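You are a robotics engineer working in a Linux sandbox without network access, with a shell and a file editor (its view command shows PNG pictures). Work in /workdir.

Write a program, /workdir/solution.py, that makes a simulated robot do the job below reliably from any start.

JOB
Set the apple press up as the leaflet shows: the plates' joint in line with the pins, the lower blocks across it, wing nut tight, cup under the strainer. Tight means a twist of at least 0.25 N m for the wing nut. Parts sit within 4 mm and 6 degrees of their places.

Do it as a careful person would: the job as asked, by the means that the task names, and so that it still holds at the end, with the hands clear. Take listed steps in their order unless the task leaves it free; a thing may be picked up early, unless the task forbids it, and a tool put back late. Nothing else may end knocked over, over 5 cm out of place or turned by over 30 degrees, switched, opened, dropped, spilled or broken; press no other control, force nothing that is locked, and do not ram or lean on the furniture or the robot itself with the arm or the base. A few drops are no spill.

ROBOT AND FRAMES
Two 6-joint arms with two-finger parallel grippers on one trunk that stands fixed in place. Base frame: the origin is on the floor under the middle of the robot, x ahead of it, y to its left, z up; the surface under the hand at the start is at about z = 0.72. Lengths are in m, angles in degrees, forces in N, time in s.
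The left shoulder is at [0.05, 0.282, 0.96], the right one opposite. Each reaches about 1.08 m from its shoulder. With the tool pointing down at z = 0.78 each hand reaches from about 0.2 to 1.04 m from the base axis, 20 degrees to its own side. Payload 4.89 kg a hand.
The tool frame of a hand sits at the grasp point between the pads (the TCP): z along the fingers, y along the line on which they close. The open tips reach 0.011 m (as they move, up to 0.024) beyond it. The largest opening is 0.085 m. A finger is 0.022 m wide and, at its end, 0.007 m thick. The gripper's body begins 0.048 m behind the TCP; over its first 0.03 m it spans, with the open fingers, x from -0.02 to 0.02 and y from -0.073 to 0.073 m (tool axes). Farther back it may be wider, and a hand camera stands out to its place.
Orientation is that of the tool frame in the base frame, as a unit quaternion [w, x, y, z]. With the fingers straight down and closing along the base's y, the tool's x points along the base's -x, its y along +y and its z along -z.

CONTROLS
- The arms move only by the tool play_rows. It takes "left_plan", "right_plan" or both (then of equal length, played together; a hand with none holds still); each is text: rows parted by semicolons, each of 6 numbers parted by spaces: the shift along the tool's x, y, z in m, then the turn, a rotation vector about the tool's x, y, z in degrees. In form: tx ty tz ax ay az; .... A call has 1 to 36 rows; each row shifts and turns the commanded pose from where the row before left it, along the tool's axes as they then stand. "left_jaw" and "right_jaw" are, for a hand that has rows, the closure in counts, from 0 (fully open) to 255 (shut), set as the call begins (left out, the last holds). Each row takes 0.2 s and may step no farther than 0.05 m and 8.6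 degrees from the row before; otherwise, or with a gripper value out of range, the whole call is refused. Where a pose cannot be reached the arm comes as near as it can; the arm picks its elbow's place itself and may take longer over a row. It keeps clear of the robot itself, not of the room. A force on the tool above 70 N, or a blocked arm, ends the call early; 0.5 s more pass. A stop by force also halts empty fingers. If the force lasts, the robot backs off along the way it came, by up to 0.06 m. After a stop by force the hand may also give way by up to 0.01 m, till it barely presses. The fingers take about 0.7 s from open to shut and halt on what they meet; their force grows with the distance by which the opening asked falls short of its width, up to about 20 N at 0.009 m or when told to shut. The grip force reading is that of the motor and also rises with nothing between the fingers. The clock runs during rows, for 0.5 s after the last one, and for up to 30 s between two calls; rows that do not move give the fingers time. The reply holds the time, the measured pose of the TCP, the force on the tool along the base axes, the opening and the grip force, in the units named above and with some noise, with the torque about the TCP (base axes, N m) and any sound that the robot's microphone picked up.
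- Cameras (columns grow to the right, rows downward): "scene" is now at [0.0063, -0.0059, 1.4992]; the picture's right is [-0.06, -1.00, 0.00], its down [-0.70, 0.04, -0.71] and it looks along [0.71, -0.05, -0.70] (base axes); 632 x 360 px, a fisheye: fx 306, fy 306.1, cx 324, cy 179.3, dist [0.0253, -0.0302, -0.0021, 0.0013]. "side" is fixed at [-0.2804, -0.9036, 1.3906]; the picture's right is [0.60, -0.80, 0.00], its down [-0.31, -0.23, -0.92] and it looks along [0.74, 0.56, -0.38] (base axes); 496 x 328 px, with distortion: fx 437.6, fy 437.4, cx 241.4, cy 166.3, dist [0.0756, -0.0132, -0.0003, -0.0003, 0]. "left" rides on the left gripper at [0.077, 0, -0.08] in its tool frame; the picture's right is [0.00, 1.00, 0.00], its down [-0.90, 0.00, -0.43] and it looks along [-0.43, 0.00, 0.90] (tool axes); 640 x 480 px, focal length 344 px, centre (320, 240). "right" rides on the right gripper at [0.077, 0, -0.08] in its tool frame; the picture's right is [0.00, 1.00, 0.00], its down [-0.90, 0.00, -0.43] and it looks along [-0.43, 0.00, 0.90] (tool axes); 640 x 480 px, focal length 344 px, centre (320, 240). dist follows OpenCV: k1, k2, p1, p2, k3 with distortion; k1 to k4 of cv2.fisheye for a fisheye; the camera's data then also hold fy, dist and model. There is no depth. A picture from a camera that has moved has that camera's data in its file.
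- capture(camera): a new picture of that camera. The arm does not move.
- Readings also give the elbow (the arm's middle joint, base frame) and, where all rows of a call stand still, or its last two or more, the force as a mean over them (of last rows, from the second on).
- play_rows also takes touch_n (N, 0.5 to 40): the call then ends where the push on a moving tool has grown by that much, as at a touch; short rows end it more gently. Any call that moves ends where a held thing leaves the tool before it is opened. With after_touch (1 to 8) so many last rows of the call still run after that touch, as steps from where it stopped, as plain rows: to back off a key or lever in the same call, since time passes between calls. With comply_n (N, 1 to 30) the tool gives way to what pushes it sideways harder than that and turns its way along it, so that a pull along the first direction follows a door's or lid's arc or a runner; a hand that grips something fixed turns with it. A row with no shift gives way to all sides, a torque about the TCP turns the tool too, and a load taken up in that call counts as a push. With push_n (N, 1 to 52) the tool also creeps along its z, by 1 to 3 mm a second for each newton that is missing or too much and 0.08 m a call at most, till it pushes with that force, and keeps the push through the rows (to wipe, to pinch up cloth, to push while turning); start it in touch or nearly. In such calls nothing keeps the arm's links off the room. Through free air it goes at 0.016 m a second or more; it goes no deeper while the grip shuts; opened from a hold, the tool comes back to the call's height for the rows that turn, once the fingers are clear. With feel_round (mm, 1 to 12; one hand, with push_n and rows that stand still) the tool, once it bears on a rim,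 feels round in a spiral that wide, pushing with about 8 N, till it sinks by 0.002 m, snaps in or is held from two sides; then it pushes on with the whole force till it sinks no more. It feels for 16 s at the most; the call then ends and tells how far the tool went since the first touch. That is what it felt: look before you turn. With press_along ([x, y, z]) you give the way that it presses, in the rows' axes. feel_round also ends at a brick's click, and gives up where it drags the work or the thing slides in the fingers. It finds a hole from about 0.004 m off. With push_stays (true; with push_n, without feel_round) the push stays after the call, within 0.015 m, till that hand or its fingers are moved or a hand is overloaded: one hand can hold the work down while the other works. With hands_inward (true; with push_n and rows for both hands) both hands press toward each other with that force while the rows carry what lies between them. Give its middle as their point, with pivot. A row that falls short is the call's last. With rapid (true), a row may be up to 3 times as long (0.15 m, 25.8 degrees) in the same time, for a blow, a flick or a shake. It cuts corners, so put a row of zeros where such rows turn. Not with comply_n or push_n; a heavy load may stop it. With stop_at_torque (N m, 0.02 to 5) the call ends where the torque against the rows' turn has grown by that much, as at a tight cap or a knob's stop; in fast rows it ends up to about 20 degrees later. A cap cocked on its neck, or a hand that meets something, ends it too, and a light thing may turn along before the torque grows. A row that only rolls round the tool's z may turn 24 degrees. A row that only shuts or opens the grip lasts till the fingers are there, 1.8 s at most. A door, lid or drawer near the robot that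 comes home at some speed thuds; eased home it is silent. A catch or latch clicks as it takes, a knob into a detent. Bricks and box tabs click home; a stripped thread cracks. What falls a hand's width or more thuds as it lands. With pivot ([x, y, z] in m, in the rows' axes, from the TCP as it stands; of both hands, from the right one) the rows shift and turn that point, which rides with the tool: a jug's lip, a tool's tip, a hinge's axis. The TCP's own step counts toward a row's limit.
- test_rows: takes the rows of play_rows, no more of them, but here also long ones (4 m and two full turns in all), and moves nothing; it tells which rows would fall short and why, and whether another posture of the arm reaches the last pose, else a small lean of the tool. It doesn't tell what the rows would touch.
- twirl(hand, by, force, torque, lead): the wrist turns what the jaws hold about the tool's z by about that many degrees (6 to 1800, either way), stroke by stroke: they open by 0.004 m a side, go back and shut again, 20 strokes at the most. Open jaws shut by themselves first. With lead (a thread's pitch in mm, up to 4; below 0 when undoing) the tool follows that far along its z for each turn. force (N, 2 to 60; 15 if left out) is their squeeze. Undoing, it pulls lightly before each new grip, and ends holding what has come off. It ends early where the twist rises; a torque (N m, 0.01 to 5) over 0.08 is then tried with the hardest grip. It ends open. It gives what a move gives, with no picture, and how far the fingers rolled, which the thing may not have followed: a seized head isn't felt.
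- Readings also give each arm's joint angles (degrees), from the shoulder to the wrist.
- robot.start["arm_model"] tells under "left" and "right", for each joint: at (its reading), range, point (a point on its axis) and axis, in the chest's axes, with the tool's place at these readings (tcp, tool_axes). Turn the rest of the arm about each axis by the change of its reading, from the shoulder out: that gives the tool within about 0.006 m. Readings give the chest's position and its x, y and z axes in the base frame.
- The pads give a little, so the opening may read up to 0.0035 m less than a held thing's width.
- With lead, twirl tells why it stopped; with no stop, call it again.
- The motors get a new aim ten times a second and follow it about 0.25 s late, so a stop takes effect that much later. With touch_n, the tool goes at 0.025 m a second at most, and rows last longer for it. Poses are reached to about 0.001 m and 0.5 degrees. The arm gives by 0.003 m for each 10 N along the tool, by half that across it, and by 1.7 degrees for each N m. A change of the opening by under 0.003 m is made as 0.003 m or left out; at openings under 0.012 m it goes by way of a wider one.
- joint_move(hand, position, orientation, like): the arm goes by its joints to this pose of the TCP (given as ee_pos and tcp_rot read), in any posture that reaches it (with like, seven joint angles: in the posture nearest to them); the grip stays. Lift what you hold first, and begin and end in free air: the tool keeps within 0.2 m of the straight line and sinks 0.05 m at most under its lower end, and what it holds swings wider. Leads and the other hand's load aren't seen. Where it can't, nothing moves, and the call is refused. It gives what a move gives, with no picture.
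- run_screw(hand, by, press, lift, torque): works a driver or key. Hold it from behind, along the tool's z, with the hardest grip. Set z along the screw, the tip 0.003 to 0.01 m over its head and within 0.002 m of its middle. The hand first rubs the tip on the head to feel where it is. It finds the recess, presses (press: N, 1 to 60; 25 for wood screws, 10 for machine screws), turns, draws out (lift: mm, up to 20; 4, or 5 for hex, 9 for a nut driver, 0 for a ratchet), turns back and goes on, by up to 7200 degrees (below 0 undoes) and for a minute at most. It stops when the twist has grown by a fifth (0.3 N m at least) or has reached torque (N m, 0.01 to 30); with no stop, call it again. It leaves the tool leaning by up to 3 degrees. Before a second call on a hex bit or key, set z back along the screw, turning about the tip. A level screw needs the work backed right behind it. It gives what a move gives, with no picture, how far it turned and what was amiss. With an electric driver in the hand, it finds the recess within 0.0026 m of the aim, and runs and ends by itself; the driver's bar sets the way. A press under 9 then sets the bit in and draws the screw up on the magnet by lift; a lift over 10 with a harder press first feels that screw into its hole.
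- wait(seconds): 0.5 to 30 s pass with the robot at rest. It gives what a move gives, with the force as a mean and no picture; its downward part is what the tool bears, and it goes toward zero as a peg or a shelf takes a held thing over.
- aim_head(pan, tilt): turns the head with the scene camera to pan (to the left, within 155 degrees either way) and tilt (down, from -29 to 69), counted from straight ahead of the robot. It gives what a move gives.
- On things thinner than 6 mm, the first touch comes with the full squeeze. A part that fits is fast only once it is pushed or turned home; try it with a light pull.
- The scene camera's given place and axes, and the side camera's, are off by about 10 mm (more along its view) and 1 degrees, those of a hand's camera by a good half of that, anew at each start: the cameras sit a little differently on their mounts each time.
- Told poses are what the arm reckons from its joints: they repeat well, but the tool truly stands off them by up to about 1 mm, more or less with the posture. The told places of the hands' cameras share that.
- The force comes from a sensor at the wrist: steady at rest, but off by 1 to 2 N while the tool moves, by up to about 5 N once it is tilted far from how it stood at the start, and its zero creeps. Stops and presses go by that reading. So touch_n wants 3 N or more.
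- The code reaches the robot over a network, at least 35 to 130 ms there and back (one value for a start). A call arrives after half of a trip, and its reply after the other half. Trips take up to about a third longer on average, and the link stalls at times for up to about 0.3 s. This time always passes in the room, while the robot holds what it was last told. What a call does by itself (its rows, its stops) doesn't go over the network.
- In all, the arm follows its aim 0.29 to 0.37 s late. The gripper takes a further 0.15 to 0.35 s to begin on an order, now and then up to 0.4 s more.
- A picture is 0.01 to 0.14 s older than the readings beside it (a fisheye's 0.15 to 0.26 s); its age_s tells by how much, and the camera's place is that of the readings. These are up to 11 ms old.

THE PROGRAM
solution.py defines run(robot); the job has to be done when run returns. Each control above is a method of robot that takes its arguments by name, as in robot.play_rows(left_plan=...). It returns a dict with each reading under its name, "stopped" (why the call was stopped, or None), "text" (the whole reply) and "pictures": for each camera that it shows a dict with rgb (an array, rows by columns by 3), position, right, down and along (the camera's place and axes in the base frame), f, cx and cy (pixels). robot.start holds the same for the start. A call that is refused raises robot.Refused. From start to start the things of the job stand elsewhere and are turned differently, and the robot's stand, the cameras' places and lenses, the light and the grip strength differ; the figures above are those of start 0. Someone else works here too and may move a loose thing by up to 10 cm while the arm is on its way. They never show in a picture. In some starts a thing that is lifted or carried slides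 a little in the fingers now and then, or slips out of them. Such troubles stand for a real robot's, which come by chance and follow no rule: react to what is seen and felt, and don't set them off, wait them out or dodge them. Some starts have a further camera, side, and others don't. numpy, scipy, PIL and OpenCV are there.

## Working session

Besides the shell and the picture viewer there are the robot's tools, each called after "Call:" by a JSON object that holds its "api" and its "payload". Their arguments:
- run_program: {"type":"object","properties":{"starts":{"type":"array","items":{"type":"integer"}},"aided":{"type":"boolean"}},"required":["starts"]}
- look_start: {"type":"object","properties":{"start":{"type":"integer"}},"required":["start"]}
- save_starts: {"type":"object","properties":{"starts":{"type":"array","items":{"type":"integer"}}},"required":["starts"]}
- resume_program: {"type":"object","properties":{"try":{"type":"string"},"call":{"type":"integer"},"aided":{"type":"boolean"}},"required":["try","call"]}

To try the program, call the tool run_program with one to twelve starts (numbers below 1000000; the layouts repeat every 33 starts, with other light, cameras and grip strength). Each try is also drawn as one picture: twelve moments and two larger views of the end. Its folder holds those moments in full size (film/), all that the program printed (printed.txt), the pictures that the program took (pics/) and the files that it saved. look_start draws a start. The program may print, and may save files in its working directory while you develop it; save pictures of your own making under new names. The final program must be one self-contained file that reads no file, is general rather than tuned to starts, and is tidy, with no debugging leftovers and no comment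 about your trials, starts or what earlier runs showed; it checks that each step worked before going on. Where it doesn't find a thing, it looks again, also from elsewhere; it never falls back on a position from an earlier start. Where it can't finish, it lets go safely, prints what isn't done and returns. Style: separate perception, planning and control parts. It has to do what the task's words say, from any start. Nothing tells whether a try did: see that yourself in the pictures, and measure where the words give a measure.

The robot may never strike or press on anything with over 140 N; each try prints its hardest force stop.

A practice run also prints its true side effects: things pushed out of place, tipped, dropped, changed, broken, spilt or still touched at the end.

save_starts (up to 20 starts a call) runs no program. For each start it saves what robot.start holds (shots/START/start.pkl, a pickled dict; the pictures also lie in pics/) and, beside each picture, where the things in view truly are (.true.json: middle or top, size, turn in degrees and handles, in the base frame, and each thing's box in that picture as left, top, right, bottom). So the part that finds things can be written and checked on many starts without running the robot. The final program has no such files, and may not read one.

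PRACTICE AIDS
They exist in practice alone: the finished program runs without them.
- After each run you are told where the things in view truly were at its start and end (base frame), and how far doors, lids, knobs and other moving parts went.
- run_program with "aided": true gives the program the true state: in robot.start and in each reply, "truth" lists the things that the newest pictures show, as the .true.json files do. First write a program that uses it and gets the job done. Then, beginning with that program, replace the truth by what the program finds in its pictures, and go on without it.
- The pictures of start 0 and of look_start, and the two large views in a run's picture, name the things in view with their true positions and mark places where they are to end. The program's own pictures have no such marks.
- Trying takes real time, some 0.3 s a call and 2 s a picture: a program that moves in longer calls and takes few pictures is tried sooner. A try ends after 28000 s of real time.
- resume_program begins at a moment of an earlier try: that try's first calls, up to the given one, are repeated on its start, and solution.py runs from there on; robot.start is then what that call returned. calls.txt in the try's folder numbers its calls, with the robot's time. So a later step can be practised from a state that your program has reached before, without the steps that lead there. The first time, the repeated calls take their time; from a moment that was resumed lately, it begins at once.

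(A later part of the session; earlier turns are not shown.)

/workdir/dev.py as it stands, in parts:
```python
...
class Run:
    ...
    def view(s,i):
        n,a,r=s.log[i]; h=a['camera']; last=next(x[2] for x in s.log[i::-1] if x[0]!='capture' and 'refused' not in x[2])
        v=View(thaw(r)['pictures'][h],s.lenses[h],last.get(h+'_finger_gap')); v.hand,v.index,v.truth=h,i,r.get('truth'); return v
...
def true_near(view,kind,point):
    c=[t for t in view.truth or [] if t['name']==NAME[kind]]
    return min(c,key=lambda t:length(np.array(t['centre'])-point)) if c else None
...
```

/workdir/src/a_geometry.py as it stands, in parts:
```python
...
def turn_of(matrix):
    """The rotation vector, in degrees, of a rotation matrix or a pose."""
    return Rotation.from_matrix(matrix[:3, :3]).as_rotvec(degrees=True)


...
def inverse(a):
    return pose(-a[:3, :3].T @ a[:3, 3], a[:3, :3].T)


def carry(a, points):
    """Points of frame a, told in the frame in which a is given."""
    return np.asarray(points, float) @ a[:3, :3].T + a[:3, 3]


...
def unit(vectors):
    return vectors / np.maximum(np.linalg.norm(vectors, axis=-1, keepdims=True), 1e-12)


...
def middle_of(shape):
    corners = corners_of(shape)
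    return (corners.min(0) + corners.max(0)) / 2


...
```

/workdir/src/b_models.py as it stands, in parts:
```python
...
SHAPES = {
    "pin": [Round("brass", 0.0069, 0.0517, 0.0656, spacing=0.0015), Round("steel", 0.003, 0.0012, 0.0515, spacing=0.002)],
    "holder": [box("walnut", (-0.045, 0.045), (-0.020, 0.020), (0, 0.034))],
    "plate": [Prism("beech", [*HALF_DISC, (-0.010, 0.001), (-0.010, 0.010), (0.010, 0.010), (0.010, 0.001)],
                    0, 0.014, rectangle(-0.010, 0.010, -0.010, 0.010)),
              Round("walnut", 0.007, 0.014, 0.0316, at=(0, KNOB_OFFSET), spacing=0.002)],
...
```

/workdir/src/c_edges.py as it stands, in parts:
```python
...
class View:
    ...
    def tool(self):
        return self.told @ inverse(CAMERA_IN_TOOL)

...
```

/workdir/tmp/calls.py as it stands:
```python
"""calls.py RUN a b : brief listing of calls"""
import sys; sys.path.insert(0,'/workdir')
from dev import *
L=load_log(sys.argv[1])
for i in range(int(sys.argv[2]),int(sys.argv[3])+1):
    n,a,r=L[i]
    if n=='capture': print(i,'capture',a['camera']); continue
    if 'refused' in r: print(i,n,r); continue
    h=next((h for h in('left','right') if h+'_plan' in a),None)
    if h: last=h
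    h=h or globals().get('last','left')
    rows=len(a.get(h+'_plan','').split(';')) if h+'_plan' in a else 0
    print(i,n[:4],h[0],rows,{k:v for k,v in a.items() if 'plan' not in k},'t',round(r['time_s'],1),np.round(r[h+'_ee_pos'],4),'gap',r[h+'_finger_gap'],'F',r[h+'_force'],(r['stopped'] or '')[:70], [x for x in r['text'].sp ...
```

```bash
cd /workdir && cat > tmp/h1.py <<'EOF'
import sys; sys.path.insert(0,'/workdir')
from dev import *
import os,collections
D=collections.defaultdict(list)
for d in sorted(glob.glob('/workdir/runs/024*')):
    R=Run(os.path.basename(d)); prev=None
    for e in R.events:
        if e['what']=='take': first=True
        if e['what']=='sight_held' and first:
            first=False; v=R.view(e['index']); k=e['kind']; m=middle_of(SHAPES[k]); nom=carry(v.tool@e['held'],m); fit=carry(e['result'],m); t=true_near(v,k,fit)
            if t is None: continue
            across=v.tool[:3,1]; ahead=unit(np.cross(across,(0,0,1))); fr=np.c_[ahead,across,(0,0,1)]
            roll=(fr.T@turn_of(e['result']@inverse(v.tool@e['held'])))
            D[k].append((*(fr.T@(np.array(t['centre'])-nom)*1e3),*(fr.T@(fit-nom)*1e3),*roll))
for k,a in D.items():
    a=np.array(a); a=a[np.abs(a[:,:6]).max(1)<4]
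    print(k,len(a),'true-nom mean',a[:,:3].mean(0).round(2),'sd',a[:,:3].std(0).round(2),'| fit-nom',a[:,3:6].mean(0).round(2),a[:,3:6].std(0).round(2),'| true-fit',(a[:,:3]-a[:,3:6]).mean(0).round(2),(a[:,:3]-a[:,3:6]).std(0).round(2),'| rot',a[:,6:].mean(0).round(2),a[:,6:].std(0).round(2))
EOF
python tmp/h1.py
```

```text
pin 26 true-nom mean [ 0.72 -0.67  0.44] sd [1.31 0.75 0.9 ] | fit-nom [ 0.55 -0.28  0.5 ] [0.58 0.29 0.62] | true-fit [ 0.17 -0.39 -0.07] [1.   0.63 0.84] | rot [-0.35 -0.22 -0.  ] [0.34 0.3  0.  ]
plate 26 true-nom mean [ 0.04 -0.12  1.39] sd [0.91 0.64 0.95] | fit-nom [ 0.38 -0.    0.91] [0.52 0.08 0.78] | true-fit [-0.34 -0.12  0.47] [0.72 0.64 0.77] | rot [-0.03  0.09 -0.1 ] [0.13 0.42 0.52]
block 44 true-nom mean [-0.16  0.01 -0.  ] sd [0.91 0.49 0.93] | fit-nom [-0.25  0.01  0.25] [0.7  0.11 0.77] | true-fit [ 0.08 -0.01 -0.25] [0.98 0.47 0.98] | rot [-0.01  0.48  0.02] [0.03 1.24 0.14]
disc 10 true-nom mean [-0.22 -0.22  1.01] sd [0.68 0.51 0.99] | fit-nom [-0.14 -0.01  0.83] [0.41 0.02 0.77] | true-fit [-0.09 -0.21  0.18] [0.51 0.5  0.84] | rot [-0.01 -0.23  0.  ] [0.06 0.1  0.  ]
washer 9 true-nom mean [-0.25 -0.27  0.42] sd [0.59 0.73 0.97] | fit-nom [0.02 0.   0.19] [0.31 0.04 0.7 ] | true-fit [-0.27 -0.28  0.23] [0.38 0.74 0.57] | rot [-0.02 -0.37 -0.  ] [0.03 0.18 0.  ]
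nut 10 true-nom mean [-0.18  0.18  0.24] sd [0.93 0.46 0.62] | fit-nom [-0.07  0.   -0.03] [0.59 0.04 0.26] | true-fit [-0.11  0.18  0.27] [0.63 0.47 0.65] | rot [ 0.    0.16 -0.04] [0.08 0.06 0.57]
strainer 10 true-nom mean [0.27 0.23 0.  ] sd [0.88 0.39 0.89] | fit-nom [ 0.39 -0.01 -0.74] [0.41 0.03 0.51] | true-fit [-0.12  0.24  0.74] [0.52 0.39 0.63] | rot [ 0.01 -0.23 -0.  ] [0.02 0.17 0.  ]
cup 10 true-nom mean [-0.26 -0.   -0.32] sd [0.84 0.38 0.81] | fit-nom [-0.08 -0.07  0.36] [0.52 0.2  0.4 ] | true-fit [-0.18  0.07 -0.68] [0.64 0.39 0.72] | rot [ 0.03 -0.58  0.  ] [0.16 0.54 0.  ]
```

```bash
cd /workdir && python tmp/calls.py 024_start27 320 324; python tmp/calls.py 024_start27 334 340; python - <<'EOF'
import sys; sys.path.insert(0,'/workdir')
from dev import *
R=Run('024_start27'); 
for i in (321,322,323): print(R.log[i][2]['left_joint angles'],R.log[i][2]['left_wrist_torque'],R.log[i][2]['stopped'])
cv2.imwrite('tmp/o.png',R.view(319).rgb[::-1,::-1,::-1])
EOF
```

```text
320 play l 4 {} t 673.9 [1.01   0.0234 0.7635] gap 0.0 F [-0.7, -0.5, 0.0]  []
321 play l 10 {'touch_n': 10} t 676.6 [1.0095 0.0235 0.7494] gap 0.0 F [-2.3, -2.4, 7.3]  []
322 play l 5 {} t 678.3 [1.0097 0.0237 0.8139] gap 0.0 F [-0.8, -1.0, -0.8]  []
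323 play l 36 {'left_jaw': 0} t 686.6 [0.9081 0.1644 1.1092] gap 0.0853 F [-0.8, -0.4, -0.2]  []
324 wait l 0 {'seconds': 0.5} t 687.7 [0.908  0.1644 1.1093] gap 0.0853 F [-0.8, -0.4, -0.2]  []
334 play l 5 {} t 709.6 [1.0087 0.024  0.814 ] gap 0.0 F [-0.5, -0.7, -0.8]  []
335 play l 36 {'left_jaw': 0} t 717.9 [0.9076 0.1646 1.1091] gap 0.0853 F [-0.8, -0.3, -0.5]  []
336 wait l 0 {'seconds': 0.5} t 719.0 [0.9076 0.1646 1.1092] gap 0.0853 F [-0.6, -0.4, -0.3]  []
337 capture left
338 play l 21 {'left_jaw': 0} t 724.4 [0.8376 0.2346 1.1085] gap 0.0853 F [-0.1, -0.7, -0.3]  []
339 wait l 0 {'seconds': 0.5} t 725.5 [0.8376 0.2345 1.1086] gap 0.0853 F [-0.3, -0.7, -0.3]  []
340 play l 1 {} t 726.4 [0.8396 0.2331 1.1097] gap 0.0853 F [-0.1, -0.5, -0.5]  []
[7.4, 86.8, 0.0, 24.8, 151.0, 55.5, 145.1] [-0.14, -0.12, 0.17] None
[7.4, 80.0, 0.0, 29.0, 148.1, 55.8, 145.0] [-0.06, -0.15, 0.19] None
[7.3, 48.3, 0.0, 32.0, 98.3, 87.1, -9.2] [0.02, -0.14, 0.02] None
```

View /workdir/tmp/o.png

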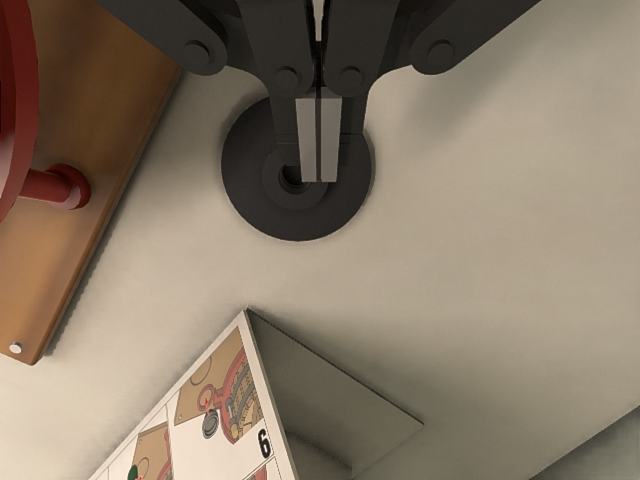

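```bash
cd /workdir; ls; wc -l src/*.py; cat build.py; cat tmp/ed.py
```

```text
__pycache__
ba.py
build.py
dev.py
lib0.py
lib1.py
mv.py
pics
recorder.py
runs
shots
solution.py
src
start0
tmp
   250 src/a_geometry.py
    91 src/b_models.py
   209 src/c_edges.py
   147 src/d_search.py
   308 src/e_scene.py
   209 src/f_reach.py
   485 src/g_plans.py
   140 src/h_control.py
   149 src/i_scout.py
   216 src/j_handling.py
    83 src/k_job.py
  2287 total
"""python build.py [final] : concatenates src into solution.py, with the recorder unless final"""
import glob,sys
src='\n\n'.join(open(f).read().rstrip('\n')+'\n' for f in sorted(glob.glob('/workdir/src/*.py')))
if 'final' not in sys.argv: src+='\n\n'+open('/workdir/recorder.py').read()
open('/workdir/solution.py','w').write(src)
compile(src,'solution.py','exec'); print(len(src.splitlines()),'lines')
def edit(f,*pairs):
    s=open(f).read()
    for a,b in pairs:
        assert s.count(a)==1,(f,a,s.count(a))
        s=s.replace(a,b)
    open(f,'w').write(s)
def between(f,a,b,new):
    s=open(f).read(); i=s.index(a); j=s.index(b,i) if b else len(s)
    open(f,'w').write(s[:i]+new+s[j:])
```

```bash
cd /workdir; cat src/j_handling.py
```

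```text
# =============================================================================
# Control: handling the parts
# =============================================================================

TIGHT = 0.45  # N m, well over what counts as tight
FAINT = 0.2  # a fit with less support shows nothing
SNUG = 0.7  # the share of the job's tolerance within which a part is left alone
PROBES = 0.0011 * np.array([(0, 0), (0, -1), (1, 0), (-1, 0), (0, 1), (1, -1), (-1, -1), (1, 1), (-1, 1)])


class Handler:
    """Takes, places and turns the parts."""

    def __init__(self, scout):
        self.scout, self.scene, self.planner = scout, scout.scene, scout.planner

    def transfer(self, plan, seats):
        """Carries out a plan. Whatever happens, the hand ends up empty and off the table."""
        arm, part = plan.arm, plan.part
        self.take(plan)
        try:
            arm.move([shifted(arm.aim, z=LIFT)], step=0.015)
            self.bring(plan, seats if plan.seat.final else [plan.seat])
        except Mishap:
            if arm.holding:
                with suppress(Mishap):
                    self.bring(plan, self.planner.landings(arm, part.kind))
            raise
        finally:
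            if part.at is None:
                part.lose(arm.tool[:3, 3])
                self.let_go(arm)

    def take(self, plan):
        """Grips a part, and notes how it lies in the hand."""
        arm, part = plan.arm, plan.part
        self.scout.go(arm, shifted(plan.source @ plan.hold.tool, z=HOVER), plan.hold.gap)
        self.scout.recheck(arm, part)
        if not self.planner.still_free(plan):
            raise Mishap(f"something has been put beside the {part.kind}")
        grasp = variant_like(part.at, plan.source, PERIODS.get(part.kind, 0)) @ plan.hold.tool
        part.lose()
        arm.move([shifted(grasp, z=0.045)])
        arm.correct(shifted(grasp, z=0.04))
        arm.feel([grasp])
        off = (inverse(arm.tool) @ grasp)[:3, 3]
        if length(off) > 0.0025 or not arm.grip(WIDTHS[part.kind]):
            arm.set_gap(max(plan.hold.gap, arm.gap + RELEASE))
            arm.move([shifted(arm.aim, z=HOVER)], step=0.02)
            raise Mishap(f"the {part.kind} was not in the fingers")
        plan.held = pose(off * (1, 0, 1)) @ inverse(plan.hold.tool)

    def let_go(self, arm):
        """Empties a hand and raises it. What is still in the fingers is first lowered till it rests on something."""
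        arm.holding = 0.0
        arm.link.rest()
        if arm.gap > 0.002 and arm.read("grip_force") > 10:
            arm.feel([at_height(arm.aim, self.scene.floor + 0.015)], step=0.005)
        arm.set_gap(min(arm.gap + RELEASE, WIDEST))
        arm.feel([shifted(arm.aim, z=max(self.scene.floor + 0.12 - arm.aim[2, 3], 0.02))], 8, 0.01)

    def bring(self, plan, seats):
        """Sets a held part on one of some seats. Where it does not go in, it is tried a little to each side."""
        arm, kind = plan.arm, plan.part.kind
        if plan.seat not in seats and not self.planner.reroute(plan, seats):
            raise Mishap(f"there is no place for the {kind}")
        for probe in PROBES:
            self.approach(plan)
            seen = sight_held(view := arm.look(), kind, plan.held, plan.hold.contact, self.scene.bodies())
            if seen.support > FAINT:
                plan.held = inverse(view.tool) @ seen.at @ pose((*probe, 0))
            if (seen.support <= FAINT and plan.seat.final) or not self.planner.reroute(plan, seats):
                raise Mishap(f"the {kind} has shifted too far in the fingers")
            self.approach(plan)
            if self.lower(plan):
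                return self.leave(plan)
        raise Mishap(f"{plan.seat.name} does not go in")

    def approach(self, plan):
        """Takes a held part to the start of its way."""
        arm, entry = plan.arm, plan.route(self.scene.press)[0]
        near = length((entry - arm.aim)[:3, 3]) < 0.02 and length(turn_of(inverse(arm.aim) @ entry)) < 20
        path = [entry] if near else self.planner.travel(arm, arm.aim, entry, arm.gap, plan.part, plan.held)
        if path is None:
            raise Mishap(f"there is no way on with the {plan.part.kind}")
        arm.move(path)

    def lower(self, plan):
        """Feels a held part along its way onto its seat. Returns whether it got there; if not, the hand backs out."""
        arm, seat, seated = plan.arm, plan.seat, False
        *way, end = plan.route(self.scene.press)
        below, passed = shifted(end, z=0 if seat.slack else -0.004), way[:1]
        try:
            arm.correct(way[0])
            for station in way[1:]:
                if arm.feel([station]):
                    break
                passed.append(station)
            else:
                arm.correct(way[-1])
                arm.feel([below], step=0.002)
            seated = length((arm.tool - end)[:3, 3]) < seat.leeway and (not seat.stroke or self.engage(plan))
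            if seated and seat.threaded and arm.tool[2, 3] > end[2, 3] + 0.003:
                arm.feel([below], 12, 0.002)
        finally:
            if not seated:
                arm.move(passed[::-1], step=0.01)
        return seated

    def engage(self, plan):
        """Starts the held nut on its thread. Returns whether it withstands a light pull."""
        arm, tool = plan.arm, inverse(plan.held)
        start = shifted(plan.goal, z=arm.tool[2, 3] - (plan.goal @ tool)[2, 3] - 0.001)
        arm.play([start @ upright(yaw=-angle) @ tool for angle in np.linspace(0, plan.seat.stroke, 11)])
        turned, height = arm.aim, arm.tool[2, 3]
        arm.play([shifted(turned, z=0.003)] * 4)
        holds = arm.tool[2, 3] - height < 0.0012
        arm.play([shifted(turned, z=0.001)] * 2 if holds else arm.rows_through([shifted(turned, z=0.01)], 0.005))
        return holds

    def leave(self, plan):
        """Lets go of a part, looks how it sits, and sets it right if it is a little off."""
        part, seat, press = plan.part, plan.seat, self.scene.press
        at = self.release(plan)
        for _ in range(2):
            if seat.final and not seat.threaded and SNUG < seat.miss(press, at) < 2.6 and lean_of(at) < 6:
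                self.adjust(plan, at)
                at = self.release(plan)
        sits = seat.final and seat.miss(press, at) < 1
        part.at, part.seat, part.fallen = at, seat if sits else None, seat.final and not sits
        if part.fallen:
            raise Mishap(f"{seat.name} does not sit as it should")

    def release(self, plan):
        """Opens the hand and draws back. Returns the pose at which the part is then seen, or else was felt."""
        arm, part, seat = plan.arm, plan.part, plan.seat
        felt = plan.goal @ upright(yaw=-seat.stroke)
        arm.set_gap(arm.gap + RELEASE)
        arm.move(plan.way_out(self.scene.press, arm.aim), step=0.015)
        if seat.stroke:
            return felt
        seen = (sight_threaded if seat.threaded else sight_resting)([arm.look()], part.kind, felt, self.scene.bodies())
        if seen.support > FAINT:
            return seen.at
        part.lose(felt[:3, 3])
        self.scout.search(part, [felt])
        if part.at is not None and not (seat.final and seat.miss(self.scene.press, part.at) < 1):
            raise Mishap(f"the {part.kind} has not stayed where it was put")
        return felt

    def adjust(self, plan, at):
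        """Takes a part once more where it rests, and shifts it onto its seat."""
        arm, end = plan.arm, plan.route(self.scene.press)[-1]
        off = variant_like(at, plan.goal, plan.seat.period) @ inverse(plan.goal)
        touched = arm.feel([off @ tool for tool in (*plan.way_out(self.scene.press, end)[::-1], end)])
        if not touched and arm.grip(WIDTHS[plan.part.kind]):
            arm.feel([shifted(arm.aim, z=0.003), shifted(end, z=0.003)], 8, 0.002)
            arm.feel([shifted(arm.aim, z=-0.007)], step=0.002)

    def drag(self, part):
        """Presses on a part with shut fingers and drags it to where a hand can take it."""
        found = self.planner.drag(part)
        if found is None:
            part.lose()
            raise Mishap(f"there is no way to take the {part.kind}")
        arm, tool, way = found
        self.scout.go(arm, shifted(tool, z=HOVER), 0.0)
        self.scout.recheck(arm, part)
        part.lose()
        arm.move([shifted(tool, z=0.01)], step=0.015)
        if arm.feel([shifted(tool, z=-0.009)], 10, 0.002):
            pressed = shifted(arm.aim, z=-0.001)
            arm.feel([pressed, shifted(pressed, *way)], 25)
        arm.move([shifted(arm.aim, z=HOVER)], step=0.015)
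        part.last = part.last + way

    def tighten(self, nut):
        """Cranks the nut down by its wings with shut fingers, and makes sure that it is home and tight."""
        scene, arms = self.scene, sorted(self.scout.arms, key=lambda arm: apart(arm.aim, nut.at))
        crank = next(filter(None, (self.planner.crank(arm, nut) for arm in arms)), None)
        if crank is None:
            raise Mishap("no arm can go round the nut")
        arm = crank.arm
        self.scout.go(arm, crank.tool(0, 0.045), 0.0)
        arm.set_gap(0.0)
        if arm.feel([crank.tool(0)]):
            arm.move([crank.tool(0, 0.045)], step=0.015)
            nut.at = nut.at @ upright(yaw=60)
            raise Mishap("the fingers met the nut from above")
        turned, tight = 0.0, False
        while not tight and turned < crank.travel + 720:
            if arm.play([crank.tool(turned + angle) for angle in range(20, 241, 20)], touch_n=7):
                turned, tight = self.wrench(crank, turned + 120 + wrapped(crank.turn(arm.tool) - turned - 120))
            else:
                turned += 240
        arm.move([crank.tool(turned - 25)], step=0.005)
        arm.move([crank.tool(turned - 25, 0.06)], step=0.015)
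        if not tight:
            nut.lose(nut.at[:3, 3])
            raise Mishap("the nut turns without end")
        nut.at = crank.nut_at(turned)
        if nut.at[2, 3] > scene.floor + NUT_HOME + 0.0035:
            raise Mishap("the nut has jammed before it is home")

    @staticmethod
    def wrench(crank, turned):
        """Turns on in small steps from where the nut resists. Returns how far it came, and whether the nut is tight."""
        arm = crank.arm
        arm.play([crank.tool(turned - 10)] * 5)
        slack = arm.twist(crank.centre)
        for _ in range(24):
            turned += 5
            arm.play([crank.tool(turned)] * 4)
            if arm.twist(crank.centre) - slack > TIGHT:
                return turned, True
        return turned, False
```

```bash
cd /workdir; cat src/k_job.py src/h_control.py
```

```text
# =============================================================================
# The job
# =============================================================================

PATIENCE = 14  # how many attempts in a row may bring the job no further


class Job:
    """Follows the leaflet's steps, and after a mishap goes on from what is then found."""

    def __init__(self, scout):
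        self.scout, self.scene, self.planner, self.handler = scout, scout.scene, scout.planner, Handler(scout)
        self.nut = next(part for part in self.scene.parts if part.kind == "nut")
        self.tight = False

    def empty(self, seats):
        return [seat for seat in seats if all(part.seat is not seat for part in self.scene.parts)]

    def undone(self):
        """What remains to be done, in words."""
        seats = [f"{seat.name} is not in place" for step in STEPS for seat in self.empty(step)]
        return seats + ([] if self.tight else ["the wing nut is not tight"])

    def work(self):
        least, stalled = len(self.undone()), 0
        while self.undone() and stalled < PATIENCE:
            try:
                self.advance()
            except Mishap as mishap:
                print(f"Trying again: {mishap}.")
            least, stalled = (len(self.undone()), 0) if len(self.undone()) < least else (least, stalled + 1)

    def advance(self):
        """Does the next thing: finds a part, tightens the nut, or brings a part to its seat or nearer to it."""
        if self.nut.seat and not self.tight:
            self.handler.tighten(self.nut)
            self.tight = True
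            return
        seats = next(filter(None, map(self.empty, STEPS)))
        if self.find(seats):
            return
        parts = self.scene.loose(seats[0].kind)
        if not parts:
            raise Hopeless(f"no {seats[0].kind} was found")
        parts = [part for part in parts if part.fallen] or parts
        if plan := self.planner.next_carry(parts, seats):
            self.handler.transfer(plan, seats)
        else:
            self.handler.drag(parts[0])

    def find(self, seats):
        """Looks for the missing parts, hardest for one that some seats need. Returns whether that changed what sits."""
        scene, kind, before = self.scene, seats[0].kind, self.undone()
        for part in scene.missing():
            while part.at is None and part.searches < (3 if part.kind == kind and not scene.loose(kind) else 1):
                views = self.scout.search(part, [scene.press @ seat.at for seat in seats if part.kind == kind])
                if part.fallen:
                    scene.check_stack(views)
        for part in scene.loose(kind):
            fitting = [seat for seat in self.empty(seats) if not seat.stroke and seat.miss(scene.press, part.at) < SNUG]
            part.seat = next(iter(fitting), None)
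        return self.undone() != before

    def stand_clear(self):
        for arm in self.scout.arms:
            with suppress(Mishap):
                if arm.holding:
                    self.handler.let_go(arm)
                self.scout.park(arm)


def run(robot):
    job = None
    try:
        job = Job(Scout(Link(robot)))
        job.scout.take_stock()
        job.work()
    except Exception as trouble:
        print(f"Giving up: {trouble}.")
    if job is not None:
        job.stand_clear()
    undone = ["nothing has been set up"] if job is None else job.undone()
    print(f"Not done: {'; '.join(undone)}." if undone else "The press is set up.")
# =============================================================================
# Control: the arms
# =============================================================================

WIDEST = 0.085


class Mishap(Exception):
    """Something did not go as planned; the step may be tried again."""


class Slipped(Mishap):
    """The held part has left the fingers."""


class Hopeless(Exception):
    """Trying again would not help."""


class Link:
    """The robot with its latest readings."""

    def __init__(self, robot):
        self.robot, self.reading = robot, robot.start
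        self.arms = [Arm(self, hand) for hand in ("left", "right")]
        self.head = Lens()

    def call(self, name, **arguments):
        try:
            self.reading = getattr(self.robot, name)(**arguments)
        except self.robot.Refused as refusal:
            raise Mishap(f"{name} was refused: {refusal}") from refusal
        return self.reading["stopped"]

    def rest(self, seconds=0.5):
        self.call("wait", seconds=seconds)

    def picture(self, camera):
        return self.robot.capture(camera=camera)["pictures"][camera]

    def overview(self):
        return View(self.picture("scene"), self.head)


def row_between(a, b):
    step = inverse(a) @ b
    return " ".join(f"{value:.5f}" for value in (*step[:3, 3], *turn_of(step)))


class Arm:
    """One arm with its gripper and camera."""

    def __init__(self, link, hand):
        self.link, self.hand, self.lens = link, hand, Lens()
        self.kinematics = Kinematics(link.reading["arm_model"][hand], link.reading["chest position"])
        self.aim = self.tool  # the commanded pose
        self.holding = 0.0  # the width of what is in the fingers

    def read(self, name):
        return np.array(self.link.reading[f"{self.hand}_{name}"])

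    @property
    def tool(self):
        rotation = Rotation.from_quat(np.roll(self.read("tcp_rot"), -1)).as_matrix()
        return self.lens.drift @ pose(self.read("ee_pos"), rotation)

    @property
    def gap(self):
        return float(self.read("finger_gap"))

    def twist(self, centre):
        """The moment on the resting tool about an upright axis."""
        lever, force = self.tool[:2, 3] - centre, self.read("mean force")
        return float(lever[0] * force[1] - lever[1] * force[0] + self.read("wrist_torque")[2])

    def play(self, poses, gap=None, **options):
        """Plays one row to each pose. Returns whether a touch ended it."""
        if gap is not None:
            options[f"{self.hand}_jaw"] = int(np.clip(round((WIDEST - gap) / 0.000333), 0, 255))
        for first in range(0, len(poses), 36):
            some = poses[first:first + 36]
            options[f"{self.hand}_plan"] = "; ".join(map(row_between, [self.aim, *some], some))
            stopped = self.link.call("play_rows", **options)
            self.aim = self.tool if stopped or "push_n" in options else some[-1]
            if self.holding and (self.gap < self.holding - 0.007 or "left the tool" in (stopped or "")):
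                self.holding = 0.0
                raise Slipped("the part has slipped out of the fingers")
            if stopped and "touch_n" not in options and "push_n" not in options:
                raise Mishap(stopped)
            if stopped:
                return True
        return False

    def rows_through(self, poses, step):
        rows = []
        for a, b in zip([self.aim, *poses], poses):
            count = int(max(length(b[:3, 3] - a[:3, 3]) / step, length(turn_of(inverse(a) @ b)) / 8)) + 1
            rows += [blend(a, b, (k + 1) / count) for k in range(count)]
        return rows

    def move(self, poses, gap=None, step=0.04):
        """Moves through free air, and makes sure that it has arrived."""
        self.play(self.rows_through(poses, step), gap)
        for tolerance in (0.002, 0.004):
            if length(self.tool[:3, 3] - poses[-1][:3, 3]) < tolerance and length(turn_of(inverse(self.tool) @ poses[-1])) < 2:
                return
            self.correct(poses[-1])
        raise Mishap(f"the {self.hand} arm fell short")

    def correct(self, target):
        """Lets the arm settle, then takes out what it stands off a pose."""
        self.link.rest()
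        self.aim = self.tool
        self.play(self.rows_through([target], 0.02))

    def feel(self, poses, force=5.0, step=0.004):
        """Moves slowly till the end or a touch. Returns whether it touched."""
        return self.play(self.rows_through(poses, step), touch_n=force)

    def set_gap(self, gap):
        self.holding = 0.0
        for _ in range(3):
            self.play([self.aim] * 2, gap)
            if self.gap > gap - 0.002 and self.gap < gap + 0.003:
                return

    def grip(self, width):
        """Shuts the jaws. Returns whether something of that width is in them."""
        for _ in range(3):
            self.play([self.aim] * 3, 0.0)
            if self.read("grip_force") > 10:
                break
        self.holding = width if abs(self.gap - width) < 0.004 else 0.0
        return bool(self.holding)

    def look(self):
        self.link.rest()
        return View(self.link.picture(self.hand), self.lens, self.gap)
```

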